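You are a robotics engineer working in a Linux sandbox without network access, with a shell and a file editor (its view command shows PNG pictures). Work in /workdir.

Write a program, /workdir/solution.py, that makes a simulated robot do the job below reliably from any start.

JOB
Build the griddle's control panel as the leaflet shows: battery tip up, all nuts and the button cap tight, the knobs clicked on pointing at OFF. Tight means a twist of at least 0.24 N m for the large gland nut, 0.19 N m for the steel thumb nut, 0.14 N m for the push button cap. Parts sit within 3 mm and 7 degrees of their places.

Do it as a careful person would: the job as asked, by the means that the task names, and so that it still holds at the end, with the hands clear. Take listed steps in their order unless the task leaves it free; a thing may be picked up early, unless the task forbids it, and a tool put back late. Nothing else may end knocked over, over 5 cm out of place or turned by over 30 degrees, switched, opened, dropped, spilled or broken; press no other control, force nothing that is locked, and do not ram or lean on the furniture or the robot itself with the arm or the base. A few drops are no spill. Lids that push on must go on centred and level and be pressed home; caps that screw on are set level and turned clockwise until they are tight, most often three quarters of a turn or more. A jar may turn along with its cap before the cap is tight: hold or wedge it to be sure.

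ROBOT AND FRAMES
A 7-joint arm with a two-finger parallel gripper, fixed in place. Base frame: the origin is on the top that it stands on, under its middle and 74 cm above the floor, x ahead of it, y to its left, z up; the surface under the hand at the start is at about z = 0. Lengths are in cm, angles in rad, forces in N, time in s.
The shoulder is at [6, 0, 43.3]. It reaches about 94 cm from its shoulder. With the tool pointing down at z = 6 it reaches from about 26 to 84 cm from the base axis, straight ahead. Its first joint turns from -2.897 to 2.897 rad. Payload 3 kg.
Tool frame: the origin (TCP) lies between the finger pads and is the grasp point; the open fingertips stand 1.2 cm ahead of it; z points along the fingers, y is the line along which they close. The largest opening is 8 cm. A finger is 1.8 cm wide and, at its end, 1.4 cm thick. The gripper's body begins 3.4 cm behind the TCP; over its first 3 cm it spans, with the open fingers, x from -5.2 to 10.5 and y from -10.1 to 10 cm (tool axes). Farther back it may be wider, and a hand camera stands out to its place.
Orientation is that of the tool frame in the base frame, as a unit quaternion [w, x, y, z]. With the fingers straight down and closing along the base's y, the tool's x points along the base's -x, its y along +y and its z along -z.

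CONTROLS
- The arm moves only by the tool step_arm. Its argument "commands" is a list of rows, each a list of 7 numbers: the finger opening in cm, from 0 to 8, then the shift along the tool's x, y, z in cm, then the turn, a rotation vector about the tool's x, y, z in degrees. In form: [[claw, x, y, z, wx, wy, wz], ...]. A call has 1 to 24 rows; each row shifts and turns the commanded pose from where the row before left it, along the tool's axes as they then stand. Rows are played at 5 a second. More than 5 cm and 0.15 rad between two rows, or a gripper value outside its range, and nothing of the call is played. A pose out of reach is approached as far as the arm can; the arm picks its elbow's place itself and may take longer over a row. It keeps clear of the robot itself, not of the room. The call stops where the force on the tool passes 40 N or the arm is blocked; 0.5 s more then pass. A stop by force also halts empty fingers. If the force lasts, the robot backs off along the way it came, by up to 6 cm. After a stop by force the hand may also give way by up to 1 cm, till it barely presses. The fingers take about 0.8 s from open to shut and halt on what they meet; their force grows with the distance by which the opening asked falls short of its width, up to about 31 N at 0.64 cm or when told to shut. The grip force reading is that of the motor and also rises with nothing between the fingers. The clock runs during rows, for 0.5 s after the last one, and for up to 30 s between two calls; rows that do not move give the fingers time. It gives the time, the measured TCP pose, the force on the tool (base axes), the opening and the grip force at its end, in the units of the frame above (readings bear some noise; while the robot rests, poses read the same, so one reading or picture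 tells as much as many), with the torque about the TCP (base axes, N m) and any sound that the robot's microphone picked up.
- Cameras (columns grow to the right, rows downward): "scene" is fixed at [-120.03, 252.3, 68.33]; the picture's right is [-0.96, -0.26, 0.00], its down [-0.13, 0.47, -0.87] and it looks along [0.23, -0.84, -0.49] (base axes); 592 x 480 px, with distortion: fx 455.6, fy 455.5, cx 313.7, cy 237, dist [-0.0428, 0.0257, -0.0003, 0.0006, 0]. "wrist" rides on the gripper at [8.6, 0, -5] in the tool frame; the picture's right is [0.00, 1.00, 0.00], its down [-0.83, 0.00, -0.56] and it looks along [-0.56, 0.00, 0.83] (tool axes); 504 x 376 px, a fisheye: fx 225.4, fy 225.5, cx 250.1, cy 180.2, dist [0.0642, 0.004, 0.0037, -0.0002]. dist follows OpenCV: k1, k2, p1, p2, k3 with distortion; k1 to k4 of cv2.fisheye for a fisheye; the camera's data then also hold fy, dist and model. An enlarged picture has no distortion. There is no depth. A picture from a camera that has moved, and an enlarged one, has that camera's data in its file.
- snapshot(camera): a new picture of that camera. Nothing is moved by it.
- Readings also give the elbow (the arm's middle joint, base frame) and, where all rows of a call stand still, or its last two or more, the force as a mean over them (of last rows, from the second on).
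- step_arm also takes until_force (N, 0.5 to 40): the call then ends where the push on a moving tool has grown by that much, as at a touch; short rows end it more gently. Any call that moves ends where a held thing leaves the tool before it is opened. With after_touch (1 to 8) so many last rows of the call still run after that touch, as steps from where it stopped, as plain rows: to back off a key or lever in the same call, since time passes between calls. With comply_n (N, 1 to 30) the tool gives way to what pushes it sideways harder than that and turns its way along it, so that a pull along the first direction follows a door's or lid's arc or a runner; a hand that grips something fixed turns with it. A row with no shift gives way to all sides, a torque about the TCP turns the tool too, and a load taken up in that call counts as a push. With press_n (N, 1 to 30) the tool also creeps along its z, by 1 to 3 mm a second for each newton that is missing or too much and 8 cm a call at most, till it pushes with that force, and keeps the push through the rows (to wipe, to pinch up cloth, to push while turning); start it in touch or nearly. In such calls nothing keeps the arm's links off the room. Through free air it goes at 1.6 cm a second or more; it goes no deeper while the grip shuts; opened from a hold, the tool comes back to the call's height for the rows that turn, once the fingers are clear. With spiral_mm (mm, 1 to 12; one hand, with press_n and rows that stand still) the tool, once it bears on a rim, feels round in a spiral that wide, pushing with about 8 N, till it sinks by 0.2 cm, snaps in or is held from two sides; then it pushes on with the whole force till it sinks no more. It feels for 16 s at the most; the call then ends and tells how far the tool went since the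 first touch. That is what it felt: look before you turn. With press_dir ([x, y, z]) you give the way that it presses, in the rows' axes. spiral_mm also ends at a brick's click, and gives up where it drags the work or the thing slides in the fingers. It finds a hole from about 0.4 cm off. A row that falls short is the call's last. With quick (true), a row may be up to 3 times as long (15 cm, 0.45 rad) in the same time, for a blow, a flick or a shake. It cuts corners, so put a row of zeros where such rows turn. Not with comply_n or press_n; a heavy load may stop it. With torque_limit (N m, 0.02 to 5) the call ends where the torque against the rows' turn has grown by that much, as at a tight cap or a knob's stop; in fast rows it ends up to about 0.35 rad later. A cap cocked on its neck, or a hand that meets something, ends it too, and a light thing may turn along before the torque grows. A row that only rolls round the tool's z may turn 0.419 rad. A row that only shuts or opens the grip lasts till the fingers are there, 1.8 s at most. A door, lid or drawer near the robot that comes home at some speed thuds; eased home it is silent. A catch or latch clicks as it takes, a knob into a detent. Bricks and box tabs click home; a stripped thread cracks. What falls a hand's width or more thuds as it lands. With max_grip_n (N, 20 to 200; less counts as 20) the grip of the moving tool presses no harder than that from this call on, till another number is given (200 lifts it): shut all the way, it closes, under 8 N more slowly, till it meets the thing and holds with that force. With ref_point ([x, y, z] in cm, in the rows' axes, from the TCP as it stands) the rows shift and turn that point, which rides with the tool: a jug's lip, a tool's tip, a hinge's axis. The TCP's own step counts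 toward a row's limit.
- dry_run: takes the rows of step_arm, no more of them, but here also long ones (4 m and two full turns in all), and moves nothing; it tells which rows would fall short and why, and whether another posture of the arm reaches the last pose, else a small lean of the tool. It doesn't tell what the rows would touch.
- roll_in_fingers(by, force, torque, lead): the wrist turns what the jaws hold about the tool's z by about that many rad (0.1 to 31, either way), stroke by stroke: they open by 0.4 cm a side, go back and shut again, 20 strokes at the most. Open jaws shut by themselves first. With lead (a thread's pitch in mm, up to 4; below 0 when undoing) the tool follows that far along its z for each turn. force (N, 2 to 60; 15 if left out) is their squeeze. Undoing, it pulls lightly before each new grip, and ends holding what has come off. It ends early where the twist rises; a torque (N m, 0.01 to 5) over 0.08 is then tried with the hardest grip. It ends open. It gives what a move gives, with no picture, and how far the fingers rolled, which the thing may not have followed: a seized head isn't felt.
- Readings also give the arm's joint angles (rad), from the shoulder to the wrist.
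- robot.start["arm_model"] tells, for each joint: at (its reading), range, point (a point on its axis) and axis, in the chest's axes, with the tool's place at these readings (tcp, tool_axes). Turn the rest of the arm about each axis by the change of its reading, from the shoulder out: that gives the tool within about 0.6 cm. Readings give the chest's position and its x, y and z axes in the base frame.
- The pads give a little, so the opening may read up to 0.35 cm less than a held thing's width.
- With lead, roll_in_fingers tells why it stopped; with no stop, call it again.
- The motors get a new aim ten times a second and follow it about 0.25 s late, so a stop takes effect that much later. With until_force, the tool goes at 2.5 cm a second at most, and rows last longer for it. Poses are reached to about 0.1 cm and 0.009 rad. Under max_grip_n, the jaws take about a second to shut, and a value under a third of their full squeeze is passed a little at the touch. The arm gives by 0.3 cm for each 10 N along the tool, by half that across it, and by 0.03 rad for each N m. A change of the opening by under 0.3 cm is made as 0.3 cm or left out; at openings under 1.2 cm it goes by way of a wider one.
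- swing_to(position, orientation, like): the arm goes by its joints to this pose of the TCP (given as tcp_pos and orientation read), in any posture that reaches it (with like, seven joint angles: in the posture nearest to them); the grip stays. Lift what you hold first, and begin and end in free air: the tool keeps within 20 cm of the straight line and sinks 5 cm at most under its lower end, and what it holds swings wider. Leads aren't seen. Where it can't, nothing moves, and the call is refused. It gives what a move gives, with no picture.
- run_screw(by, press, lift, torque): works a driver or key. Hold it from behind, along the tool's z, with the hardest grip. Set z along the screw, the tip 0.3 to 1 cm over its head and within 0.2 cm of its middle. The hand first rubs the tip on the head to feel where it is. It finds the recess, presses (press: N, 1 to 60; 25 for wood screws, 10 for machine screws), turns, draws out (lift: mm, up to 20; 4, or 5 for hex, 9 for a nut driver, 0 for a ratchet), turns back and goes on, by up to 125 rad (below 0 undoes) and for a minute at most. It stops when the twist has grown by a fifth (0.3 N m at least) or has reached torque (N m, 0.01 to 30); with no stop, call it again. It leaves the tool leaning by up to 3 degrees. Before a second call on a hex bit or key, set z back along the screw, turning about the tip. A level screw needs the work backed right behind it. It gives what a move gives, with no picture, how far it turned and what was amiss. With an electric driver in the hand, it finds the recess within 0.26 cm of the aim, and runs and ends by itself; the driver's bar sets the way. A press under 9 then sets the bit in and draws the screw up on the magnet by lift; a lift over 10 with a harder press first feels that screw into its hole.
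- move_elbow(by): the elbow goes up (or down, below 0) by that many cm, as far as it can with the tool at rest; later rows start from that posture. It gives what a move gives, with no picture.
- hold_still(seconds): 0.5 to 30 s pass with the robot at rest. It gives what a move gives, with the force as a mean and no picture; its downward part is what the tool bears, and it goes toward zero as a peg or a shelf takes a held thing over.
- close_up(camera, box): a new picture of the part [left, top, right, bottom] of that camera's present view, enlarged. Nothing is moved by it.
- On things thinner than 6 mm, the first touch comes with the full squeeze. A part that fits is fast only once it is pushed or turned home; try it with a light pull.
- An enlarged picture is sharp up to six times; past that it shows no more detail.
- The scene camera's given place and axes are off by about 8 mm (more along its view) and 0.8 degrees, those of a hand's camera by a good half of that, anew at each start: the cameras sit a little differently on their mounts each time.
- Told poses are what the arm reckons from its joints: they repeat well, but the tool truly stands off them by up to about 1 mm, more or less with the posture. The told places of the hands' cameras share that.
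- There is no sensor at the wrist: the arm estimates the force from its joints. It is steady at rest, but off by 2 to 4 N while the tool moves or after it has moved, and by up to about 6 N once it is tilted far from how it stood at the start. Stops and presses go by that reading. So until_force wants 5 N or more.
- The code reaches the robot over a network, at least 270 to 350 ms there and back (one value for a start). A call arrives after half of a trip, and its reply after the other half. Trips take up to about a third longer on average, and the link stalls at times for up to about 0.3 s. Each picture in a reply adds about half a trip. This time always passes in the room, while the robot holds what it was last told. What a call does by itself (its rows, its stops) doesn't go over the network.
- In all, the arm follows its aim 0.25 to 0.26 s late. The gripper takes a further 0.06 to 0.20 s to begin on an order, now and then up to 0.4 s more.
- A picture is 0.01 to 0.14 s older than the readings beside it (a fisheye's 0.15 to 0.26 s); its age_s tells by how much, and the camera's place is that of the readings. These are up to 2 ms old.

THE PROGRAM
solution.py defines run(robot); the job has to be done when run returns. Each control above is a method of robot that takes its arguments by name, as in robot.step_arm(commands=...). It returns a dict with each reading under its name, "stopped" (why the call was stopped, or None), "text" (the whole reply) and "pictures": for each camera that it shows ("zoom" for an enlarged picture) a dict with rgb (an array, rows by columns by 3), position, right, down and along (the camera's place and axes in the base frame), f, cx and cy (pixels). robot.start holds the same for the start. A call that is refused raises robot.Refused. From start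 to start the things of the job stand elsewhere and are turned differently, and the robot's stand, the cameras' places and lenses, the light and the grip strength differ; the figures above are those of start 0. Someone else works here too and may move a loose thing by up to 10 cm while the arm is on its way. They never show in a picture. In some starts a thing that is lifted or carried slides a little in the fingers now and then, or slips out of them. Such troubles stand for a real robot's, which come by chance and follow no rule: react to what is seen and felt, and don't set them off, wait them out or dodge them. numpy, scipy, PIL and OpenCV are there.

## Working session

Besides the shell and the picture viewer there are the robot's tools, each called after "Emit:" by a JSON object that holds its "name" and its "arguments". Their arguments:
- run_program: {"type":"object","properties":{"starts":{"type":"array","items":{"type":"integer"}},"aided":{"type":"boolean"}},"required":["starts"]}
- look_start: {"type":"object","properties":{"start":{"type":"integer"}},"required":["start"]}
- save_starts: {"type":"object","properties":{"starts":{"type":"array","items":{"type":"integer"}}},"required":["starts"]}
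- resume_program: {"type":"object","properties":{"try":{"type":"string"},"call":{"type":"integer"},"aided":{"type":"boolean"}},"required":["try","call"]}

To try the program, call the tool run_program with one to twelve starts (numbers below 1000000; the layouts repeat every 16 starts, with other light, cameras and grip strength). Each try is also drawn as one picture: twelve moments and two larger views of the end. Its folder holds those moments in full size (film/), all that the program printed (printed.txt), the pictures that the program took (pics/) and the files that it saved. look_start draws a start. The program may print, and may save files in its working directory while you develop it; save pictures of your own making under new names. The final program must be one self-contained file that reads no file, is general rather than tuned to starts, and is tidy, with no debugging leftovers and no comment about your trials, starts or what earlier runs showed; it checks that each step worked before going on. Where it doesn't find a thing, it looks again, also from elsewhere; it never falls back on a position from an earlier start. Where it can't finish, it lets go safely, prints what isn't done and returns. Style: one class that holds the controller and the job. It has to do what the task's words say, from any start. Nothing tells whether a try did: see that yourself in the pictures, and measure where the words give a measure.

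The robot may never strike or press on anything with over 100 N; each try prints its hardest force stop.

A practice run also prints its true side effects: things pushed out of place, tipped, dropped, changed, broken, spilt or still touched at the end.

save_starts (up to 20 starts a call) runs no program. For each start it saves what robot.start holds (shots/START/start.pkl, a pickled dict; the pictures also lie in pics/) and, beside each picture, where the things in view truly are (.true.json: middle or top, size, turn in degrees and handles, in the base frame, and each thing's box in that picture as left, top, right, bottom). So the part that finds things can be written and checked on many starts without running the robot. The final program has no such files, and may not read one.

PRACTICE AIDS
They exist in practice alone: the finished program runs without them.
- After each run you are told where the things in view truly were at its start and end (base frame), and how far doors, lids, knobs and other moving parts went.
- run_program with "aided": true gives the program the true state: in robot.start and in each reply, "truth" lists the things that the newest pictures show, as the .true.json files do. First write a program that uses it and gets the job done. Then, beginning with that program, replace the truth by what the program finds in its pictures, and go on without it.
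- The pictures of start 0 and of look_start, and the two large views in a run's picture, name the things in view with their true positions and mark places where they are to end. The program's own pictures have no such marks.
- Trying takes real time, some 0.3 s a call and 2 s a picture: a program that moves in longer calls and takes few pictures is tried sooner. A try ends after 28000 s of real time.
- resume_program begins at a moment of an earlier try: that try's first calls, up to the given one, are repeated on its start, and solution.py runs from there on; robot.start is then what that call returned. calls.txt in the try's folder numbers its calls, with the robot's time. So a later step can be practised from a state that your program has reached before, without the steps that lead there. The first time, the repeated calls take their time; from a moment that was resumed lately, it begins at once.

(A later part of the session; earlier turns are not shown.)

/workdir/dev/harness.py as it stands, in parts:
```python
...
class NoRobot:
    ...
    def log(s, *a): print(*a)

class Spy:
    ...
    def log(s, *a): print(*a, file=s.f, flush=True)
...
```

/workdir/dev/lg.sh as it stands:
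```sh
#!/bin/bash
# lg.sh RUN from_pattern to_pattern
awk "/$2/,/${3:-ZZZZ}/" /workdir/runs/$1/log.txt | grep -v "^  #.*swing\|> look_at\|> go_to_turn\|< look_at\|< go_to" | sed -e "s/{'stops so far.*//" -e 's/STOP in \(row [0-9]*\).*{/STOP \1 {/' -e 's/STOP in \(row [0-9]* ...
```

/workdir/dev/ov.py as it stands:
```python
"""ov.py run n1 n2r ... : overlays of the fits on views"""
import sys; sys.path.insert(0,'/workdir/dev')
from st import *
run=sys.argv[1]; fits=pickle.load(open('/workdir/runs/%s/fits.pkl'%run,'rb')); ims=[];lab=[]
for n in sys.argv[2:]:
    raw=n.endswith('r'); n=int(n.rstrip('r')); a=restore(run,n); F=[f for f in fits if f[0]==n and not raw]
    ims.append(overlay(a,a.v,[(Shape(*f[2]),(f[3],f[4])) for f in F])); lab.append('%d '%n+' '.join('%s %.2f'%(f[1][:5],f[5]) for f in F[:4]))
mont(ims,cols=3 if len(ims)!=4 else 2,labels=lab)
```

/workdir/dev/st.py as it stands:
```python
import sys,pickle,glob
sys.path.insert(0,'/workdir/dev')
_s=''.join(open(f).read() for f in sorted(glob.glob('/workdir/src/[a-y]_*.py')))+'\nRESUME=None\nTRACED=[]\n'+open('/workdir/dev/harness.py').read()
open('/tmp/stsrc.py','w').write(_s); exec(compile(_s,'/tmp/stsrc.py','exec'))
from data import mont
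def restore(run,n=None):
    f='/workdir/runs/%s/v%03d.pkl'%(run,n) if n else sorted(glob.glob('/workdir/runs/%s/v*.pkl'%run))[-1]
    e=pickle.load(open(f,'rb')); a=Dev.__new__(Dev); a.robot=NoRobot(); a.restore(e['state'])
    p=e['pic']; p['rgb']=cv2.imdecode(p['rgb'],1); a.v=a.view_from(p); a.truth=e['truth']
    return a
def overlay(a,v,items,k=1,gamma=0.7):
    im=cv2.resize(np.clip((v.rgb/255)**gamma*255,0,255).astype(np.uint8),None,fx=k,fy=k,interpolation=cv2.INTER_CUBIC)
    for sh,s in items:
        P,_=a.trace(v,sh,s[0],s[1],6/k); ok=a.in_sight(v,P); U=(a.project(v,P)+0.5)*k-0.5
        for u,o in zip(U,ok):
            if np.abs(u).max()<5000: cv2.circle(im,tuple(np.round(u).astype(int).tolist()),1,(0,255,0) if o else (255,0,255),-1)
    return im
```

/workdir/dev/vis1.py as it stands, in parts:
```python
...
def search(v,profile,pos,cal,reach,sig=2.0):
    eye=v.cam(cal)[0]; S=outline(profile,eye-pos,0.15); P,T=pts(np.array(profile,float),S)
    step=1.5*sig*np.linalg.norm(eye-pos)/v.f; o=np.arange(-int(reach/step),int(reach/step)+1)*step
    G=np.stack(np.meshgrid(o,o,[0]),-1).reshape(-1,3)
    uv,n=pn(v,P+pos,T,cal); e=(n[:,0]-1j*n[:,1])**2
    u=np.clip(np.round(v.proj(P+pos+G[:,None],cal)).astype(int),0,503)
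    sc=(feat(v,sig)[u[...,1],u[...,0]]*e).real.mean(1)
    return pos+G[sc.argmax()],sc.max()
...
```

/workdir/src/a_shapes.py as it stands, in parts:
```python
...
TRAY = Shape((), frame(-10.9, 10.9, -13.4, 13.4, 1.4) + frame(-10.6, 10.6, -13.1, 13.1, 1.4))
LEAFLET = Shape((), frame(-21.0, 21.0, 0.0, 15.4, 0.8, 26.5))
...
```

```bash
cd /workdir && grep -h "  calibrate" runs/027*/log.txt && dev/lg.sh 027_start37 "before fascia" ZZZ 170 | grep -v "^     locate station\|check_panel\|check_fascia\|LEAFLET" | head -130
```

```text
   calibrate True [0.131, -0.147, 0.028, -0.002, -0.002, -0.009] [0.0, -0.0001, 0.0013, -0.0003, 0.0001, -0.0003, 0.0]
   calibrate True [0.319, 0.014, 1.604, -0.009, 0.0, -0.012] [0.0, 0.0017, -0.0013, -0.0004, -0.0014, -0.0008, 0.0]
   calibrate True [-0.126, -0.086, 0.119, -0.003, -0.004, 0.004] [0.0, -0.0003, 0.001, 0.0035, -0.0054, -0.0074, 0.0]
   calibrate True [0.281, -0.117, 0.333, -0.002, 0.003, -0.003] [0.0, 0.0005, 0.0014, 0.0005, 0.0001, -0.0002, 0.0]
CHECKPOINT 268 before fascia
> try_step ('fascia', 0.0) 
     hunt FASCIA v272 s0.89 43.19 -12.67 -0.00 d 0.17 -0.15 -0.00 yaw -131.6
     fit FASCIA v272 s0.89 43.19 -12.67 -0.00 d -0.00 0.00 -0.00 yaw -131.6
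> take ('fascia', array([ 43.19, -12.67,  -0.  ])) ('fascia', 0.0)
> slide_fascia ('fascia', array([ 43.19, -12.67,  -0.  ]))
     locate FASCIA v277 s0.93 43.26 -12.50 -0.00 d 0.07 0.17 -0.00 yaw -131.5
  #278 t636 until=7.0 16r c5.8 [-0.05 -0.16 7.75 -0d] > 40.77 -15.11 4.19 F -2 3 -2.5 Tz 0.06 w5.83  
  #279 t641 until=6.0 24r c5.8 [-0.92 -0.05 2.14 -0d] > 40.76 -15.09 2.21 F -0 2 -1.6 Tz -0.07 w5.83 STOP row 22 force
  #280 t642 1r c5.8 [0.06 0.00 -0.14 0d] > 40.74 -15.09 2.37 F 0 1 -3.2 Tz -0.12 w5.83  
  #281 t645 until=12.0 9r c5.8 [-2.29 -1.02 -0.98 0d] > 39.58 -12.73 2.43 F 2 0 -2.1 Tz -0.10 w5.83  
  #282 t646 1r c5.8 [0.78 -0.00 -1.84 0d] > 39.55 -12.65 4.35 F 0 3 -2.9 Tz -0.13 w5.83  
  #283 t648 3r c5.8 [2.55 -0.01 -5.98 0d] > 39.53 -12.64 10.85 F -0 2 -2.7 Tz -0.10 w5.83  
< slide_fascia None
< take False
< try_step False
> try_step ('fascia', 0.0) 
     hunt FASCIA v287 s0.83 42.06 -10.68 0.00 d -1.20 1.82 0.00 yaw 49.1
     fit FASCIA v287 s0.91 42.06 -10.68 0.00 d -0.00 0.00 0.00 yaw -130.9
> take ('fascia', array([ 42.06, -10.68,   0.  ])) ('fascia', 0.0)
     locate FASCIA v291 s0.91 42.17 -10.58 -0.00 d 0.11 0.10 -0.00 yaw -131.0
  #292 t667 until=7.0 16r c6.6 [0.11 0.07 7.84 0d] > 42.25 -10.42 3.41 F 0 3 -2.0 Tz 0.00 w6.64  
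  #293 t669 until=7.0 6r c6.6 [-0.11 0.04 1.66 -0d] > 42.19 -10.57 1.70 F 1 3 1.0 Tz 0.01 w6.64  
  #294 t671 1r c0.0 [0.00 0.00 0.00 0d] > 42.18 -10.63 1.72 F 2 2 1.8 Tz -0.12 w5.57  
  #295 t673 6r c0.0 [0.10 -0.05 -9.98 0d] > 42.11 -10.46 11.70 F -1 1 -2.7 Tz 0.01 w5.57  
< take True
> line_up ('fascia', 0.0)
   REFUSED swing_to  it found no way there; nothing moved
   REFUSED swing_to  it found no way there; nothing moved
     locate FASCIA v300 s0.73 38.05 -8.39 13.23 d -0.00 -0.10 -0.08 yaw -135.8 tilt 0.2
     fit FASCIA v300 s0.81 38.05 -8.39 13.24 d -0.00 -0.01 0.01 yaw -135.8 tilt 0.5
   REFUSED swing_to  it found no way there; nothing moved
     hunt station v306 s0.10 47.61 -16.11 -0.00 d 15.45 -13.95 -0.00 yaw -166.0
   REFUSED swing_to  it found no way there; nothing moved
     locate FASCIA v312 s0.66 38.13 -8.24 13.28 d 0.00 0.00 -0.02 yaw -136.1 tilt 0.5
     fit FASCIA v312 s0.80 38.13 -8.24 13.30 d -0.00 -0.00 0.02 yaw -136.1 tilt 0.3
   REFUSED swing_to  it found no way there; nothing moved
     hunt station v318 s0.16 23.33 -16.70 -0.00 d -8.82 -14.54 -0.00 yaw 162.9
   REFUSED swing_to  it found no way there; nothing moved
     locate FASCIA v324 s0.61 37.89 -8.36 13.29 d -0.13 -0.13 -0.04 yaw -135.8 tilt 0.2
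     fit FASCIA v324 s0.80 37.88 -8.37 13.32 d -0.01 -0.01 0.03 yaw -135.6 tilt 0.1
   REFUSED swing_to  it found no way there; nothing moved
     hunt station v330 s0.14 26.85 -7.41 0.00 d -5.31 -5.25 -0.00 yaw -149.7
   REFUSED swing_to  it found no way there; nothing moved
     locate FASCIA v336 s0.64 38.03 -8.29 13.28 d 0.00 0.00 -0.02 yaw -136.4 tilt 0.3
     fit FASCIA v336 s0.79 38.02 -8.29 13.30 d -0.00 -0.00 0.02 yaw -136.4 tilt 0.1
   REFUSED swing_to  it found no way there; nothing moved
     hunt station v342 s0.23 32.44 -2.50 -0.00 d 0.28 -0.35 -0.00 yaw -138.7
< line_up None
> put_down
  #346 t799 until=7.0 15r c0.0 [0.02 0.10 7.45 0d] > 44.96 31.49 3.79 F -1 1 -3.0 Tz 0.02 w5.57  
  #347 t805 until=6.0 22r c0.0 [0.02 -0.05 2.18 -0d] > 45.01 31.50 1.74 F -0 4 1.6 Tz 0.05 w5.57  
  #348 t806 1r c6.6 [0.00 0.00 0.00 0d] > 45.01 31.47 1.75 F 0 0 -0.3 Tz 0.03 w6.58  
  #349 t808 6r c6.6 [-0.02 -0.18 -9.52 -0d] > 44.92 31.52 11.06 F -1 1 -1.2 Tz -0.10 w6.58  
< put_down True
< try_step False
> try_step ('fascia', 0.0) 
     hunt FASCIA v353 s0.93 45.30 31.00 0.00 d 0.38 -0.27 0.00 yaw -135.8
     fit FASCIA v353 s0.93 45.30 31.00 0.00 d 0.00 0.00 0.00 yaw -135.8
> take ('fascia', array([45.3, 31. ,  0. ])) ('fascia', 0.0)
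     locate FASCIA v357 s0.91 45.24 31.06 -0.00 d -0.06 0.06 -0.00 yaw -136.0
  #358 t830 until=7.0 16r c6.6 [-0.01 -0.14 7.78 0d] > 45.15 31.23 3.38 F -2 2 -0.1 Tz 0.03 w6.58  
  #359 t832 until=7.0 6r c6.6 [-0.02 0.11 1.61 0d] > 45.25 31.18 2.66 F -0 3 0.8 Tz 0.04 w6.58 STOP row 5 force
  #360 t834 5r c6.6 [-0.05 0.01 -8.61 0d] > 45.17 31.06 11.25 F -0 2 -0.4 Tz 0.02 w6.58  
< take False
< try_step False
> try_step ('fascia', 0.0) 
     hunt FASCIA v364 s0.92 52.28 34.74 -0.00 d 7.04 3.68 0.00 yaw -135.9
     fit FASCIA v364 s0.57 52.22 34.69 -0.00 d -0.06 -0.05 -0.00 yaw -135.9
> take ('fascia', array([52.22, 34.69, -0.  ])) ('fascia', 0.0)
     locate FASCIA v368 s0.92 51.68 34.19 -0.00 d -0.54 -0.50 -0.00 yaw -136.0
< take False
< try_step False
> try_step ('fascia', 0.0) 
     hunt FASCIA v372 s0.92 51.69 34.22 -0.00 d 0.01 0.03 0.00 yaw -136.0
     fit FASCIA v372 s0.92 51.69 34.22 -0.00 d -0.00 -0.00 -0.00 yaw -136.0
> take ('fascia', array([51.69, 34.22, -0.  ])) ('fascia', 0.0)
     locate FASCIA v376 s0.91 51.79 34.29 -0.00 d 0.10 0.07 -0.00 yaw -136.0
  #377 t871 until=7.0 16r c6.6 [0.06 0.02 7.76 -0d] > 52.78 35.38 3.58 F 0 1 0.4 Tz 0.07 w6.58  
  #378 t873 until=7.0 6r c6.6 [0.07 0.01 1.80 -0d] > 52.79 35.39 1.71 F -1 2 1.5 Tz -0.04 w6.58  
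  #379 t875 1r c0.0 [0.00 0.00 0.00 0d] > 52.79 35.43 1.75 F -2 1 0.1 Tz 0.06 w5.60  
  #380 t877 6r c0.0 [0.03 0.04 -9.99 0d] > 52.83 35.33 11.82 F 0 2 -4.4 Tz -0.08 w5.60  
< take True
> line_up ('fascia', 0.0)
   REFUSED swing_to  it found no way there; nothing moved
     locate FASCIA v386 s0.63 38.05 -8.37 13.13 d -0.07 -0.08 -0.12 yaw -136.1 tilt 0.6
     fit FASCIA v386 s0.80 38.05 -8.38 13.15 d -0.00 -0.01 0.02 yaw -136.0 tilt 0.4
   REFUSED swing_to  it found no way there; nothing moved
     hunt station v392 s0.20 32.67 -2.69 0.00 d 0.47 -0.50 -0.00 yaw -141.5
   REFUSED swing_to  it found no way there; nothing moved
     locate FASCIA v398 s0.60 38.14 -8.29 13.25 d 0.00 0.00 -0.02 yaw -135.8 tilt 0.3
     fit FASCIA v398 s0.79 38.14 -8.29 13.28 d 0.00 -0.00 0.02 yaw -135.7 tilt 0.2
   REFUSED swing_to  it found no way there; nothing moved
     hunt station v404 s0.28 32.03 -2.13 -0.00 d -0.17 0.06 -0.00 yaw -134.6
   REFUSED swing_to  it found no way there; nothing moved
     locate FASCIA v410 s0.28 38.13 -8.40 12.90 d -0.02 -0.07 -0.37 yaw -135.9 tilt 0.9
     fit FASCIA v410 s0.22 38.13 -8.40 12.90 d -0.00 0.00 0.00 yaw -135.9 tilt 0.9
     locate FASCIA v410 s0.09 37.60 -9.45 13.61 d -0.21 -0.79 -0.23 yaw -136.2 tilt 18.5
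     fit FASCIA v410 s0.10 37.59 -9.46 13.61 d -0.01 -0.01 0.00 yaw -136.2 tilt 18.5
     locate FASCIA v410 s0.11 37.56 -9.34 13.38 d -0.32 -0.74 -0.31 yaw -136.1 tilt 12.9
     fit FASCIA v410 s0.14 37.56 -9.33 13.38 d 0.00 0.01 -0.00 yaw -136.1 tilt 12.8
     locate FASCIA v410 s0.18 37.45 -8.59 13.80 d -0.52 -0.07 0.27 yaw -136.1 tilt 8.7
     fit FASCIA v410 s0.18 37.46 -8.59 13.82 d 0.01 -0.00 0.02 yaw -136.2 tilt 8.6
     locate FASCIA v410 s0.27 37.59 -8.58 13.57 d -0.46 -0.15 0.18 yaw -136.7 tilt 4.1
     fit FASCIA v410 s0.24 37.60 -8.58 13.57 d 0.01 0.00 0.01 yaw -136.8 tilt 4.1
     locate FASCIA v410 s0.36 37.80 -8.57 12.74 d -0.35 -0.23 -0.53 yaw -136.1 tilt 1.0
     fit FASCIA v410 s0.37 37.82 -8.55 12.75 d 0.01 0.01 0.01 yaw -136.3 tilt 1.2
     locate FASCIA v410 s0.55 37.96 -8.53 12.53 d -0.30 -0.30 -0.61 yaw -135.8 tilt 5.0
     fit FASCIA v410 s0.36 37.94 -8.53 12.52 d -0.01 0.01 -0.01 yaw -135.9 tilt 4.9
     locate FASCIA v410 s0.31 38.57 -8.51 12.77 d 0.20 -0.38 -0.27 yaw -135.9 tilt 9.3
     fit FASCIA v410 s0.22 38.58 -8.51 12.78 d 0.00 -0.00 0.01 yaw -135.9 tilt 9.3
     locate FASCIA v410 s0.18 38.70 -8.01 13.56 d 0.21 0.01 0.62 yaw -136.1 tilt 13.9
     fit FASCIA v410 s0.18 38.72 -7.98 13.55 d 0.02 0.03 -0.00 yaw -136.2 tilt 13.8
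     locate FASCIA v410 s0.17 37.76 -8.71 13.50 d -0.86 -0.82 0.64 yaw -136.1 tilt 18.6
     fit FASCIA v410 s0.16 37.76 -8.71 13.50 d 0.01 0.00 0.00 yaw -136.0 tilt 18.6
     locate FASCIA v414 s0.40 38.24 -8.26 13.32 d 0.10 0.07 0.04 yaw -136.1 tilt 0.6
     fit FASCIA v414 s0.43 38.24 -8.27 13.32 d 0.01 -0.00 0.00 yaw -136.0 tilt 0.6
   REFUSED swing_to  it found no way there; nothing moved
     hunt station v420 s0.27 32.08 -2.16 -0.00 d -0.12 0.04 -0.00 yaw -134.7
< line_up None
> put_down
  #424 t980 until=7.0 16r c0.0 [0.24 0.01 7.99 0d] > 46.25 32.89 4.26 F -1 1 -2.6 Tz 0.03 w5.57  
  #425 t985 until=6.0 23r c0.0 [0.04 -0.00 2.21 0d] > 46.32 33.00 2.28 F -2 1 -1.3 Tz 0.03 w5.57 STOP row 23 force
  #426 t986 1r c0.0 [-0.00 0.00 -0.15 0d] > 46.28 32.91 2.40 F -2 2 -2.4 Tz 0.02 w5.57  
  #427 t988 1r c6.6 [0.00 0.00 0.00 0d] > 46.32 32.95 2.42 F -1 4 -0.8 Tz 0.00 w6.58  
  #428 t990 6r c6.6 [-0.23 0.04 -9.85 -0d] > 46.20 32.89 12.29 F -2 1 -3.3 Tz -0.05 w6.58  
< put_down True
< try_step False
> try_step ('fascia', 0.0) 
     hunt FASCIA v432 s0.82 48.11 34.09 0.00 d 0.46 -0.05 0.00 yaw -135.8
```

```bash
cd /workdir && grep -n "locate station v3[0-9][0-9]" runs/027_start37/log.txt | head; python dev/ov.py 027_start37 302 314 306 387r 410 300
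```

```text
509:     locate station v302 s0.34 37.79 3.26 -0.00 d 0.01 0.00 0.00 yaw 0.0 tilt 0.0
516:     locate station v306 s0.13 32.10 -2.20 0.00 d -0.06 -0.04 0.00 yaw -136.0 tilt 0.0
528:     locate station v314 s0.24 37.72 3.25 -0.00 d -0.05 -0.00 0.00 yaw 0.0 tilt 0.0
535:     locate station v318 s0.03 30.69 -1.86 0.00 d -1.47 0.30 0.00 yaw -135.9 tilt 0.0
547:     locate station v326 s0.18 37.70 3.27 -0.00 d -0.08 0.01 0.00 yaw 0.0 tilt 0.0
554:     locate station v330 s0.21 32.14 -2.21 0.00 d -0.01 -0.05 0.00 yaw -136.1 tilt 0.0
566:     locate station v338 s0.25 37.72 3.21 -0.00 d -0.05 -0.04 0.00 yaw 0.0 tilt 0.0
573:     locate station v342 s0.27 32.19 -2.25 0.00 d 0.03 -0.10 0.00 yaw -135.9 tilt 0.0
588:     locate station v351 s0.73 32.28 -2.26 0.00 d 0.12 -0.10 0.00 yaw -136.0 tilt 0.0
607:     locate station v362 s0.72 32.25 -2.27 0.00 d -0.03 -0.01 0.00 yaw -136.1 tilt 0.0
```

View /workdir/m.png

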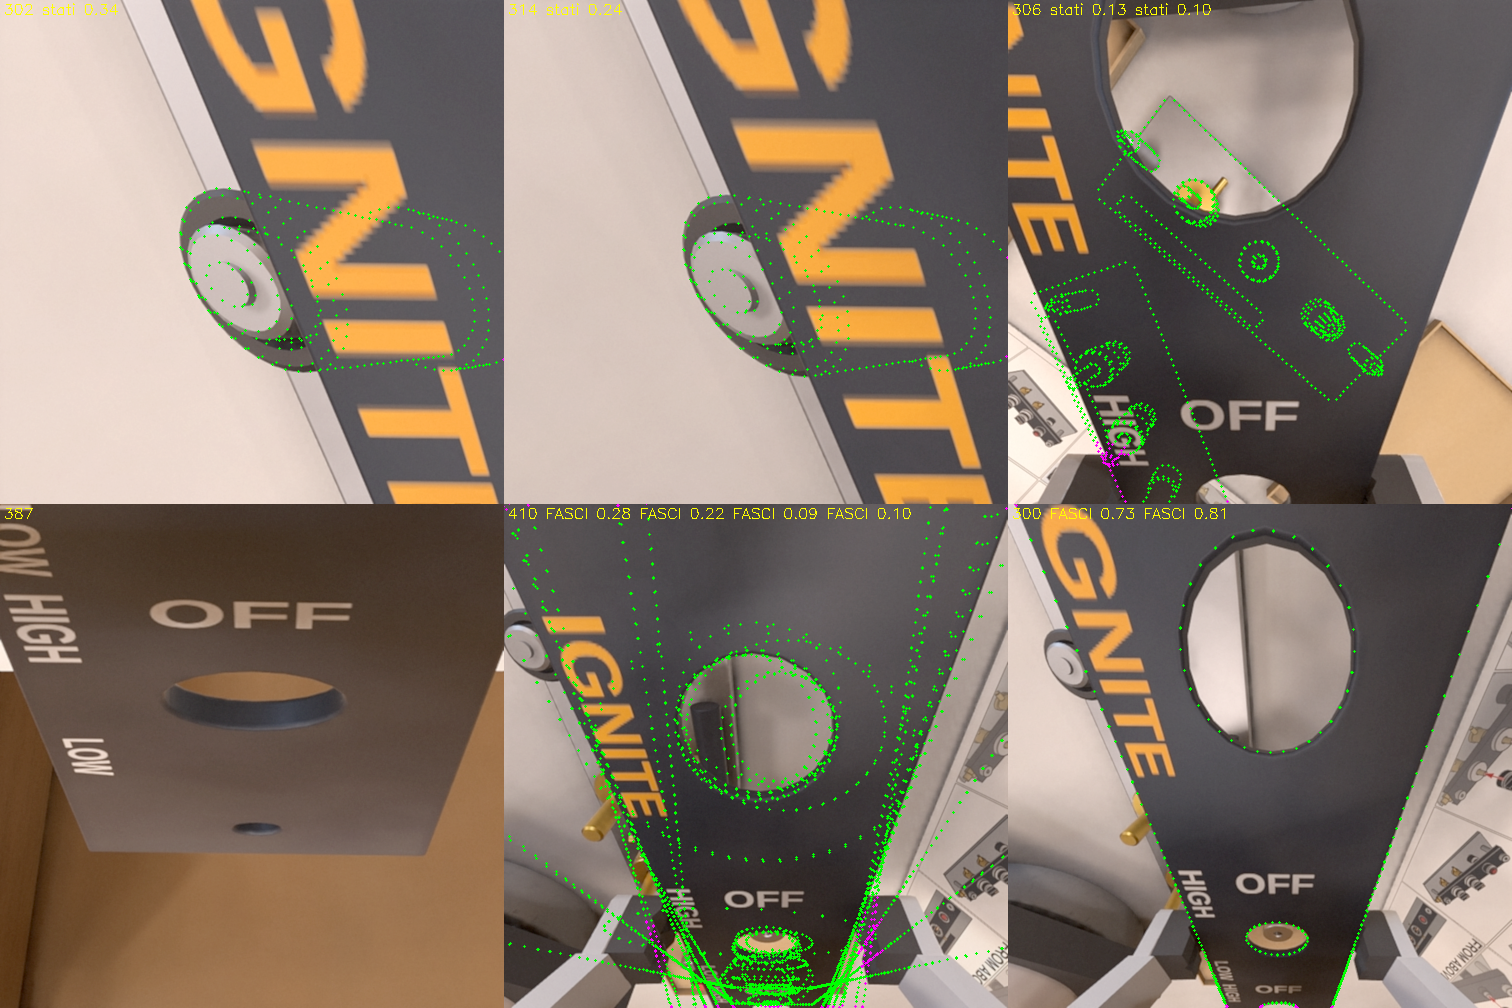

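```bash
cd /workdir && cat > dev/why.py <<'E'
"""why.py RUN... : the tail of each failed try_step"""
import sys,glob,re
for f in sum([sorted(glob.glob('/workdir/runs/%s*/log.txt'%r)) for r in sys.argv[1:]],[]):
    L=open(f).read().split('\n'); start=0
    for i,l in enumerate(L):
        if l.startswith('> try_step'):
            if start and not L[start].endswith('ok'): pass
            start=i
        if l.startswith('< try_step False') or l.startswith('SLIP'):
            B=[x for x in L[start:i+1] if not re.search('swing [-0-9]|REFUSED|stock:|TRAY|LEAFLET|> check|< check|spot |> look|< look',x)]
            tag='slide' if any('slide_f' in x for x in B) else ''
            print('==',f.split('/')[-2],L[start][11:],tag)
            if not tag: print('\n'.join(re.sub(r" cpu.*| tilt 0.0|\{'stops.*",'',x)[:140] for x in B[1:-1] if not x.startswith('> take'))[-520:])
E
python dev/why.py 027_start40 027_start33 027_start43; grep -c REFUSED runs/027*/log.txt
```

```text
== 027_start40 ('fascia', 0.0)  slide
== 027_start40 ('fascia', 0.0)  slide
== 027_start40 ('fascia', 0.0)  slide
== 027_start40 ('thumb nut', -13.5)  
=7.0 15r c0.0 [2.40 0.02 6.58 -0d] > 20.91 44.06 4.25 F 1 -1 -0.5 Tz 0.07 w2.28  
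  #396 t858 step until=6.0 22r c0.0 [0.76 -0.00 2.05 -0d] > 20.80 44.03 2.25 F -1 -0 1.4 Tz 0.21 w2.28 STOP in row 22: the force on the tool
  #397 t859 step 1r c0.0 [-0.05 -0.00 -0.14 0d] > 20.79 44.03 2.35 F -0 1 -0.9 Tz 0.12 w2.28  
  #398 t860 step 1r c3.3 [0.00 0.00 0.00 0d] > 20.79 44.03 2.35 F -0 1 -0.6 Tz 0.12 w3.38  
  #399 t862 step 5r c3.3 [-2.95 0.10 -8.39 0d] > 20.96 44.01 11.24 F -1 1 -0.4 Tz 0.12 w3.38  
< put_down True
== 027_start33 ('seal bush', 0.0)  
-0.00 0.05 0.00 yaw -0.0
  #114 t235 step until=7.0 14r c2.6 [-0.05 -0.00 6.88 -0d] > 29.06 46.85 4.28 F -2 0 1.0 Tz 0.00 w2.55  
  #115 t237 step until=7.0 6r c2.6 [-0.04 0.02 1.70 -0d] > 29.09 46.90 2.64 F -1 0 0.5 Tz 0.00 w2.55  
  #116 t238 step 1r c0.0 [0.00 0.00 0.00 0d] > 29.08 46.89 2.63 F -1 0 0.6 Tz 0.01 w0.00  
  #117 t240 step 1r c2.6 [0.00 0.00 0.00 0d] > 29.08 46.89 2.63 F -1 0 0.7 Tz 0.01 w2.60  
  #118 t241 step 5r c2.6 [0.01 0.02 -8.55 0d] > 29.06 46.81 11.25 F 0 0 1.0 Tz -0.10 w2.60  
< take False
== 027_start33 ('button cap', -7.8)  
     locate CAP v490 s0.83 22.51 -13.79 0.40 d -0.06 0.03 0.00 yaw -0.0
  #491 t1012 step until=7.0 14r c4.2 [-0.05 -0.03 6.84 0d] > 22.54 -13.80 4.36 F -1 1 1.1 Tz 0.05 w4.14  
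  #492 t1015 step until=7.0 6r c4.2 [-0.07 0.00 1.66 -0d] > 22.55 -13.79 2.63 F -0 1 3.9 Tz 0.13 w4.14 STOP in row 6: the force on the tool 
  #493 t1016 step 5r c4.2 [-0.08 0.00 -8.57 -0d] > 22.42 -13.85 11.26 F -1 1 1.2 Tz -0.02 w4.14  
< take False
== 027_start43 ('fascia', 0.0)  slide
== 027_start43 ('thumb nut', -13.5)  
20.75 -3.48 3.79 F -1 -0 1.4 Tz 0.11 w3.38  
  #310 t650 step until=7.0 6r c3.3 [0.24 -0.00 1.63 0d] > 20.73 -3.49 2.16 F -2 -0 1.2 Tz 0.16 w3.38  
  #311 t651 step 1r c0.0 [0.00 0.00 0.00 0d] > 20.73 -3.49 2.16 F -1 -0 1.2 Tz 0.16 w2.24  
  #312 t653 step 6r c0.0 [-0.43 -0.01 -9.91 -0d] > 21.84 -3.16 11.97 F -2 -1 -1.0 Tz 0.01 w2.24  
< take True
> line_up ('thumb nut', -13.5)
  #314 t663 swin  > 33.26 28.67 14.60 F -1 -1 1.9 Tz 0.07 w0.00 STOP  thing left the tool; the commanded pose is now the  {'heard': 'thud'}
== 027_start43 ('bezel', 7.2)  
 -0.00 -0.00 0.04 yaw 0.0
     locate BEZEL v572 s0.46 25.21 11.89 6.61 d 0.12 0.11 -0.00 yaw 0.0
  #573 t1246 step until=7.0 5r c5.3 [0.12 0.08 2.01 0d] > 25.31 11.82 10.32 F -0 0 2.3 Tz 0.14 w5.35  
  #574 t1248 step until=7.0 6r c5.3 [0.02 -0.04 1.70 -0d] > 25.25 11.85 8.64 F -1 -1 0.4 Tz 0.05 w5.35  
  #575 t1250 step 1r c0.0 [0.00 0.00 0.00 0d] > 25.26 11.85 8.64 F -0 -1 0.4 Tz 0.05 w4.27  
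  #576 t1252 step 3r c0.0 [0.01 0.03 -4.48 0d] > 25.24 11.81 13.11 F -3 -0 1.2 Tz 0.08 w4.27  
< take True
< finish False
== 027_start43 ('knob', 0.0)  
-0.02 -0.20 yaw -0.0
     locate KNOB v608 s0.50 25.02 18.96 8.15 d -0.01 0.01 -0.00 yaw -94.0
  #609 t1322 step until=7.0 5r c4.6 [-0.01 -0.01 2.04 0d] > 25.10 18.95 11.54 F -2 1 0.7 Tz 0.15 w4.59  
  #610 t1324 step until=7.0 6r c4.6 [-0.00 -0.01 1.68 0d] > 25.11 18.94 9.87 F -2 0 1.9 Tz 0.26 w4.59  
  #611 t1326 step 1r c0.0 [0.00 0.00 0.00 0d] > 25.11 18.95 9.87 F -2 -0 2.0 Tz 0.26 w3.51  
  #612 t1327 step 3r c0.0 [-0.01 0.00 -4.49 -0d] > 25.10 18.92 14.36 F -1 1 1.6 Tz -0.03 w3.51  
< take True
< finish False
== 027_start43 ('knob', 0.0)  
5 -0.01 -0.24 yaw -0.0
     locate KNOB v624 s0.52 25.03 18.97 8.11 d 0.01 0.02 0.00 yaw -94.0
  #625 t1344 step until=7.0 4r c4.6 [-0.04 0.02 2.00 -0d] > 25.08 18.98 11.54 F -3 -1 1.7 Tz 0.07 w4.59  
  #626 t1346 step until=7.0 6r c4.6 [0.03 0.01 1.71 0d] > 25.04 18.97 9.88 F -1 -1 1.0 Tz 0.09 w4.59  
  #627 t1348 step 1r c0.0 [0.00 0.00 0.00 0d] > 25.06 18.97 9.87 F -2 -1 1.3 Tz 0.10 w3.51  
  #628 t1349 step 3r c0.0 [0.05 0.01 -4.46 -0d] > 25.08 18.90 14.30 F -2 -0 0.6 Tz -0.05 w3.51  
< take True
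< finish False
== 027_start43 ('knob', 0.0)  
5 -0.04 -0.22 yaw -0.0
     locate KNOB v641 s0.55 25.04 18.98 8.13 d 0.01 0.02 -0.00 yaw -93.0
  #642 t1368 step until=7.0 4r c4.6 [0.01 0.02 1.97 -0d] > 25.07 18.94 11.52 F -3 -1 1.2 Tz 0.17 w4.59  
  #643 t1370 step until=7.0 6r c4.6 [-0.03 -0.05 1.67 0d] > 25.15 19.00 9.89 F -2 -0 2.4 Tz 0.17 w4.59  
  #644 t1372 step 1r c0.0 [0.00 0.00 0.00 0d] > 25.14 19.01 9.90 F -2 -0 2.5 Tz 0.18 w3.40  
  #645 t1374 step 3r c0.0 [0.04 0.02 -4.44 -0d] > 25.13 18.98 14.35 F 0 -2 1.0 Tz 0.07 w3.40  
< take True
< finish False
runs/027_start33/log.txt:30
runs/027_start37/log.txt:30
runs/027_start40/log.txt:9
runs/027_start43/log.txt:11
```

```bash
cd /workdir && dev/lg.sh 027_start43 "before knob" "before knobZ" 150 | sed -n 1,75p; echo ......; dev/lg.sh 027_start43 "try_step ..bezel., 7.2" "try_step False" 150 | grep -A22 "> line_up" | head -40
```

```text
CHECKPOINT 586 before knob
> try_step ('knob', 0.0) 
     locate TRAY v588 s0.87 29.41 -10.02 -0.00 d -0.01 0.09 0.00 yaw -89.8
   stock: knob [ 34.5 -11.8   0.4]; knob [37.7 -5.4  0.4]
> take ('knob', array([37.69, -5.41,  0.4 ])) ('knob', 0.0)
     locate KNOB v592 s0.60 37.54 -5.39 0.40 d -0.15 0.02 0.00 yaw -88.0
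  #593 t1297 until=7.0 15r c4.6 [-0.17 -0.01 7.42 -0d] > 37.58 -5.46 3.90 F -1 -0 1.3 Tz 0.28 w4.56  
  #594 t1299 until=7.0 6r c4.6 [-0.00 0.01 1.78 0d] > 37.58 -5.46 2.09 F -2 -1 0.6 Tz 0.05 w4.56  
  #595 t1301 1r c0.0 [0.00 0.00 0.00 0d] > 37.60 -5.51 2.08 F -2 -1 0.6 Tz 0.04 w3.51  
  #596 t1303 6r c0.0 [-0.02 -0.04 -9.94 0d] > 37.58 -5.40 12.04 F -2 0 -0.2 Tz 0.01 w3.51  
< take True
> line_up ('knob', 0.0)
     locate KNOB v599 s0.64 25.09 18.89 13.53 d 0.02 -0.04 0.06 yaw -89.2 tilt 0.1
     fit KNOB v599 s0.64 25.10 18.89 13.54 d 0.00 0.00 0.00 yaw -89.2 tilt 0.1
     locate station v600 s0.67 25.11 18.97 -0.00 d 0.04 0.06 -0.00 yaw -0.0
< line_up 
> insert ('knob', 0.0) 
  #601 t1310 1r c0.0 [0.01 -0.08 3.84 1d] > 25.20 18.98 11.35 F -2 1 0.6 Tz 0.11 w3.51  
  #602 t1312 until=7.0 9r c0.0 [0.00 0.00 2.08 0d] > 25.10 18.96 9.70 F -2 0 2.3 Tz 0.16 w3.51 STOP row 9 force
< insert True
  #603 t1314 1r c4.6 [0.00 0.00 0.00 0d] > 25.19 18.98 9.69 F -2 1 0.9 Tz 0.10 w4.59  
  #604 t1315 2r c4.6 [-0.01 -0.01 -3.50 0d] > 25.09 19.05 13.25 F -2 1 1.8 Tz 0.12 w4.59  
> finish ('knob', 0.0)
     locate station v605 s0.53 25.03 18.95 0.20 d -0.08 -0.02 -0.20 yaw -0.0
> take ('knob', array([25.03, 18.95,  8.15])) ('knob', 0.0)
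     locate KNOB v608 s0.50 25.02 18.96 8.15 d -0.01 0.01 -0.00 yaw -94.0
  #609 t1322 until=7.0 5r c4.6 [-0.01 -0.01 2.04 0d] > 25.10 18.95 11.54 F -2 1 0.7 Tz 0.15 w4.59  
  #610 t1324 until=7.0 6r c4.6 [-0.00 -0.01 1.68 0d] > 25.11 18.94 9.87 F -2 0 1.9 Tz 0.26 w4.59  
  #611 t1326 1r c0.0 [0.00 0.00 0.00 0d] > 25.11 18.95 9.87 F -2 -0 2.0 Tz 0.26 w3.51  
  #612 t1327 3r c0.0 [-0.01 0.00 -4.49 -0d] > 25.10 18.92 14.36 F -1 1 1.6 Tz -0.03 w3.51  
< take True
< finish False
< try_step False
> try_step ('knob', 0.0) 
> line_up ('knob', 0.0)
     locate KNOB v615 s0.64 25.01 18.99 13.41 d -0.08 -0.01 -0.09 yaw -89.4 tilt 0.3
     fit KNOB v615 s0.64 25.01 18.99 13.41 d 0.00 -0.00 0.00 yaw -89.4 tilt 0.3
     locate station v616 s0.71 25.07 18.96 -0.00 d -0.04 -0.01 0.00 yaw 0.0
< line_up 
> insert ('knob', 0.0) 
  #617 t1332 1r c0.0 [0.07 0.05 3.71 5d] > 25.24 18.90 11.51 F -2 -0 -0.4 Tz 0.25 w3.48  
  #618 t1335 until=7.0 9r c0.0 [0.01 -0.01 2.04 0d] > 25.17 18.97 9.87 F -3 -0 2.1 Tz 0.13 w3.48 STOP row 9 force
< insert True
  #619 t1336 1r c4.6 [0.00 0.00 0.00 0d] > 25.29 18.97 9.84 F -2 -0 0.9 Tz 0.08 w4.59  
  #620 t1338 2r c4.6 [-0.03 0.00 -3.50 0d] > 25.23 19.01 13.39 F -3 0 1.4 Tz 0.10 w4.59  
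> finish ('knob', 0.0)
     locate station v621 s0.54 25.02 18.95 0.16 d -0.05 -0.01 -0.24 yaw -0.0
> take ('knob', array([25.02, 18.95,  8.11])) ('knob', 0.0)
     locate KNOB v624 s0.52 25.03 18.97 8.11 d 0.01 0.02 0.00 yaw -94.0
  #625 t1344 until=7.0 4r c4.6 [-0.04 0.02 2.00 -0d] > 25.08 18.98 11.54 F -3 -1 1.7 Tz 0.07 w4.59  
  #626 t1346 until=7.0 6r c4.6 [0.03 0.01 1.71 0d] > 25.04 18.97 9.88 F -1 -1 1.0 Tz 0.09 w4.59  
  #627 t1348 1r c0.0 [0.00 0.00 0.00 0d] > 25.06 18.97 9.87 F -2 -1 1.3 Tz 0.10 w3.51  
  #628 t1349 3r c0.0 [0.05 0.01 -4.46 -0d] > 25.08 18.90 14.30 F -2 -0 0.6 Tz -0.05 w3.51  
< take True
< finish False
< try_step False
> try_step ('knob', 0.0) 
> line_up ('knob', 0.0)
     locate KNOB v631 s0.65 25.00 18.94 13.45 d -0.05 -0.00 -0.04 yaw -89.7 tilt 0.3
     fit KNOB v631 s0.65 25.01 18.94 13.46 d 0.01 -0.00 0.01 yaw -89.7 tilt 0.3
     locate station v632 s0.70 25.08 19.00 -0.00 d 0.01 0.04 -0.00 yaw 0.0
< line_up 
> insert ('knob', 0.0) 
  #633 t1354 1r c0.0 [0.08 -0.06 3.76 2d] > 25.18 19.12 11.55 F -2 -0 1.5 Tz -0.04 w3.51  
  #634 t1355 1r c0.0 [-0.02 0.11 0.06 0d] > 25.10 18.96 11.45 F -2 -0 1.2 Tz -0.08 w3.51  
  #635 t1358 until=7.0 9r c0.0 [0.01 -0.00 2.01 0d] > 25.09 18.96 9.85 F -3 -1 1.6 Tz 0.08 w3.51 STOP row 9 force
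< insert True
  #636 t1359 1r c4.6 [0.00 0.00 0.00 0d] > 25.09 18.96 9.84 F -2 -1 1.1 Tz 0.25 w4.59  
  #637 t1360 2r c4.6 [-0.01 0.03 -3.50 0d] > 25.13 18.96 13.43 F -2 0 0.9 Tz 0.07 w4.59  
> finish ('knob', 0.0)
     locate station v638 s0.51 25.03 18.96 0.18 d -0.05 -0.04 -0.22 yaw -0.0
> take ('knob', array([25.03, 18.96,  8.13])) ('knob', 0.0)
     locate KNOB v641 s0.55 25.04 18.98 8.13 d 0.01 0.02 -0.00 yaw -93.0
  #642 t1368 until=7.0 4r c4.6 [0.01 0.02 1.97 -0d] > 25.07 18.94 11.52 F -3 -1 1.2 Tz 0.17 w4.59  
  #643 t1370 until=7.0 6r c4.6 [-0.03 -0.05 1.67 0d] > 25.15 19.00 9.89 F -2 -0 2.4 Tz 0.17 w4.59  
......
> line_up ('bezel', 7.2)
     locate BEZEL v562 s0.70 25.19 11.70 13.86 d 0.11 -0.03 0.02 yaw 105.6 tilt 0.6
     fit BEZEL v562 s0.69 25.19 11.70 13.85 d -0.00 -0.00 -0.00 yaw 105.6 tilt 0.6
     locate station v563 s0.90 25.09 11.78 -0.00 d -0.02 0.04 0.00 yaw 0.0
< line_up 
> insert ('bezel', 7.2) 
  #564 t1232 2r c0.0 [-0.04 -0.11 4.15 0d] > 25.16 11.79 11.66 F -1 -1 0.5 Tz 0.19 w4.24  
  #565 t1233 1r c0.0 [-0.09 0.02 0.03 -0d] > 25.06 11.66 11.57 F -2 -1 0.5 Tz 0.06 w4.24  
  #566 t1237 until=7.0 16r c0.0 [-0.05 0.02 3.77 0d] > 25.15 11.70 8.54 F -1 -0 1.2 Tz 0.21 w4.24 STOP row 15 force
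< insert True
  #567 t1238 1r c5.3 [0.00 0.00 0.00 0d] > 25.12 11.70 8.56 F -2 -0 1.0 Tz 0.22 w5.35  
  #568 t1240 2r c5.3 [0.04 -0.02 -3.50 0d] > 25.10 11.67 12.06 F -1 -0 0.9 Tz 0.07 w5.35  
> finish ('bezel', 7.2)
     locate station v569 s0.43 25.09 11.77 0.44 d -0.00 -0.00 0.04 yaw 0.0
> take ('bezel', array([25.09, 11.77,  6.61])) ('bezel', 7.2)
     locate BEZEL v572 s0.46 25.21 11.89 6.61 d 0.12 0.11 -0.00 yaw 0.0
  #573 t1246 until=7.0 5r c5.3 [0.12 0.08 2.01 0d] > 25.31 11.82 10.32 F -0 0 2.3 Tz 0.14 w5.35  
  #574 t1248 until=7.0 6r c5.3 [0.02 -0.04 1.70 -0d] > 25.25 11.85 8.64 F -1 -1 0.4 Tz 0.05 w5.35  
  #575 t1250 1r c0.0 [0.00 0.00 0.00 0d] > 25.26 11.85 8.64 F -0 -1 0.4 Tz 0.05 w4.27  
  #576 t1252 3r c0.0 [0.01 0.03 -4.48 0d] > 25.24 11.81 13.11 F -3 -0 1.2 Tz 0.08 w4.27  
< take True
< finish False
< try_step False
--
> line_up ('bezel', 7.2)
     locate BEZEL v579 s0.32 25.11 11.67 13.73 d 0.01 -0.08 -0.11 yaw 0.4 tilt 0.8
     fit BEZEL v579 s0.34 25.09 11.67 13.75 d -0.02 0.00 0.02 yaw 0.4 tilt 1.7
     locate BEZEL v579 s0.20 24.66 10.99 13.71 d -0.13 -0.20 -0.23 yaw -1.0 tilt 18.4
     fit BEZEL v579 s0.20 24.67 11.01 13.72 d 0.01 0.02 0.01 yaw -1.0 tilt 18.3
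     locate BEZEL v579 s0.21 24.57 10.89 13.42 d -0.30 -0.45 -0.47 yaw -0.4 tilt 13.5
     fit BEZEL v579 s0.21 24.57 10.91 13.43 d 0.01 0.02 0.01 yaw -0.4 tilt 13.1
     locate BEZEL v579 s0.30 24.79 11.34 13.66 d -0.15 -0.13 -0.21 yaw -0.0 tilt 9.2
     fit BEZEL v579 s0.31 24.81 11.37 13.67 d 0.02 0.03 0.02 yaw -0.0 tilt 9.0
     locate BEZEL v579 s0.47 24.88 11.49 13.71 d -0.14 -0.12 -0.13 yaw 0.2 tilt 5.1
     fit BEZEL v579 s0.52 24.91 11.54 13.74 d 0.03 0.06 0.03 yaw 0.2 tilt 5.3
     locate BEZEL v579 s0.32 25.10 11.66 13.71 d -0.01 -0.10 -0.13 yaw 0.4 tilt 0.8
     fit BEZEL v579 s0.34 25.08 11.66 13.74 d -0.02 -0.00 0.03 yaw 0.4 tilt 1.7
     locate BEZEL v579 s0.26 25.17 11.78 13.71 d -0.02 -0.11 -0.13 yaw 0.4 tilt 3.4
     fit BEZEL v579 s0.28 25.15 11.78 13.72 d -0.01 -0.01 0.01 yaw 0.4 tilt 2.9
     locate BEZEL v579 s0.20 25.38 11.69 14.28 d 0.12 -0.35 0.41 yaw 0.1 tilt 8.5
```

```bash
cd /workdir && dev/lg.sh 027_start40 "before fascia" "take True" 150 | grep -v "station\|check_\|LEAFLET\|try_step\|hunt\|take" | cut -c1-125; dev/lg.sh 027_start40 "try_step ..thumb nut., -13" "> put_down" 150 | grep -A22 "> line_up" | head -20
```

```text
CHECKPOINT 302 before fascia
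     fit FASCIA v306 s0.92 38.39 13.61 0.00 d 0.00 -0.00 0.00 yaw -96.4
> slide_fascia ('fascia', array([38.39, 13.61,  0.  ]))
     locate FASCIA v311 s0.94 38.41 13.58 -0.00 d 0.02 -0.03 -0.00 yaw -96.2
  #312 t652 until=7.0 16r c5.8 [-0.02 0.03 7.82 -0d] > 38.22 9.92 4.03 F 0 0 -1.2 Tz 0.07 w5.81  
  #313 t657 until=6.0 23r c5.8 [-0.95 0.08 2.04 -0d] > 38.21 9.87 2.18 F 1 -1 -1.1 Tz 0.00 w5.81 STOP row 21 force
  #314 t658 1r c5.8 [0.06 0.00 -0.14 0d] > 38.23 9.87 2.36 F 2 -0 -2.3 Tz -0.03 w5.81  
  #315 t660 until=12.0 5r c5.8 [-0.92 1.00 -0.39 0d] > 37.10 9.02 2.45 F 1 0 -1.5 Tz -0.04 w5.81  
  #316 t661 1r c5.8 [0.78 -0.00 -1.84 0d] > 37.09 9.05 4.37 F 0 -1 -1.2 Tz -0.02 w5.81  
  #317 t662 3r c5.8 [2.52 -0.00 -5.99 0d] > 37.00 9.06 10.86 F -1 -2 -2.4 Tz 0.04 w5.81  
< slide_fascia None
     fit FASCIA v321 s0.50 38.05 13.42 0.00 d -0.02 -0.09 0.00 yaw -95.5
> slide_fascia ('fascia', array([38.05, 13.42,  0.  ]))
     locate FASCIA v326 s0.94 37.82 13.06 -0.00 d -0.23 -0.36 -0.00 yaw -96.5
  #327 t698 until=7.0 16r c5.8 [-0.19 0.33 7.74 1d] > 37.70 9.33 4.09 F -1 -1 -0.8 Tz 0.05 w5.81  
  #328 t703 until=6.0 24r c5.8 [-0.99 0.03 2.08 0d] > 37.67 9.32 2.22 F 1 -1 0.3 Tz 0.12 w5.81 STOP row 22 force
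  #329 t704 1r c5.8 [0.06 0.00 -0.14 0d] > 37.65 9.32 2.39 F 2 -1 -0.4 Tz -0.03 w5.81  
  #330 t706 until=12.0 4r c5.8 [-0.68 0.51 -0.29 0d] > 36.83 8.91 2.41 F 3 -1 -0.3 Tz 0.07 w5.81  
  #331 t707 1r c5.8 [0.78 -0.00 -1.84 0d] > 36.77 8.95 4.38 F -0 -2 -3.5 Tz 0.01 w5.81  
  #332 t708 3r c5.8 [2.52 0.00 -5.99 0d] > 36.70 8.96 10.86 F 1 -1 -3.7 Tz 0.05 w5.81  
< slide_fascia None
     fit FASCIA v336 s0.70 37.71 13.04 0.00 d -0.03 0.00 0.00 yaw -96.0
> slide_fascia ('fascia', array([37.71, 13.04,  0.  ]))
     locate FASCIA v341 s0.94 37.52 12.98 -0.00 d -0.19 -0.06 -0.00 yaw -96.5
  #342 t744 until=7.0 16r c5.8 [-0.14 0.09 7.78 0d] > 37.38 9.17 3.91 F 0 -1 1.6 Tz 0.07 w5.81  
  #343 t749 until=6.0 22r c5.8 [-0.94 -0.06 1.91 -0d] > 37.32 9.17 2.19 F 1 -0 0.3 Tz 0.17 w5.81 STOP row 21 force
  #344 t750 1r c5.8 [0.06 -0.00 -0.14 0d] > 37.32 9.17 2.29 F 1 -1 -1.2 Tz 0.07 w5.81  
  #345 t752 until=12.0 3r c5.8 [-0.46 0.51 -0.19 0d] > 36.85 8.73 2.35 F 2 -0 -1.7 Tz 0.09 w5.81  
  #346 t753 1r c5.8 [0.78 -0.00 -1.84 0d] > 36.77 8.68 4.34 F -1 -2 -3.1 Tz 0.04 w5.81  
  #347 t754 3r c5.8 [2.53 -0.01 -5.99 0d] > 36.72 8.81 10.82 F 2 -1 -2.3 Tz 0.05 w5.81  
< slide_fascia None
     fit FASCIA v351 s0.91 37.52 12.84 0.00 d 0.00 0.00 0.00 yaw -97.0
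     locate FASCIA v357 s0.86 37.49 12.76 -0.00 d -0.03 -0.08 -0.00 yaw -96.8
  #358 t776 until=7.0 16r c6.6 [-0.19 -0.01 7.60 -0d] > 37.25 10.01 3.63 F -2 0 1.4 Tz 0.06 w6.61  
  #359 t778 until=7.0 6r c6.6 [0.06 -0.05 1.74 -0d] > 37.14 10.13 1.93 F -1 2 0.6 Tz 0.12 w6.61  
  #360 t780 1r c0.0 [0.00 0.00 0.00 0d] > 37.14 10.13 1.95 F -2 2 0.6 Tz 0.03 w5.59  
  #361 t782 5r c0.0 [-0.05 0.08 -9.64 -0d] > 37.21 9.93 11.58 F -1 -1 -5.7 Tz -0.03 w5.59  
> line_up ('thumb nut', -13.5)
< line_up None
> put_down
> try_step ('thumb nut', -13.5) 
     locate TRAY v402 s0.86 29.66 -15.16 -0.00 d 0.73 0.05 -0.00 yaw -90.3
   stock: thumb nut [20.7 43.8  0.4]; button cap [ 22.5 -22.7   0.4]; bezel [ 26.1 -13.1   0.4]; bezel [ 29.  -19.4   0.4]; thumb nut [ 20.8 -14.6   0
> take ('thumb nut', array([20.67, 43.79,  0.4 ])) ('thumb nut', -13.5)
     locate THUMB_NUT v406 s0.76 20.72 43.83 0.40 d 0.05 0.05 0.00 yaw 116.1
  #407 t879 until=7.0 14r c3.3 [-0.06 -0.05 6.76 0d] > 20.75 43.77 4.48 F -1 -2 0.0 Tz 0.04 w3.38  
  #408 t881 until=7.0 6r c3.3 [-0.03 -0.10 1.79 -0d] > 20.84 43.82 2.70 F 0 -1 -0.1 Tz 0.24 w3.38  
  #409 t882 1r c0.0 [0.00 0.00 0.00 0d] > 20.83 43.81 2.71 F -0 -1 -0.9 Tz 0.21 w2.28  
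  #410 t884 5r c0.0 [-0.02 -0.01 -9.28 -0d] > 20.89 43.83 11.93 F -1 0 -2.2 Tz -0.12 w2.28  
< take True
> line_up ('thumb nut', -13.5)
     locate THUMB_NUT v414 s0.63 26.06 27.80 11.70 d -0.06 -0.03 -0.01 yaw 26.0 tilt 0.2
     fit THUMB_NUT v414 s0.63 26.07 27.81 11.69 d 0.01 0.01 -0.01 yaw 26.0 tilt 0.2
     locate station v415 s0.78 26.17 27.82 -0.00 d 0.04 -0.07 0.00 yaw -0.0
< line_up 
> insert ('thumb nut', -13.5) 
  #416 t893 1r c0.0 [-0.09 -0.02 3.19 -0d] > 26.13 28.07 10.80 F -1 0 -0.1 Tz 0.07 w2.28  
```

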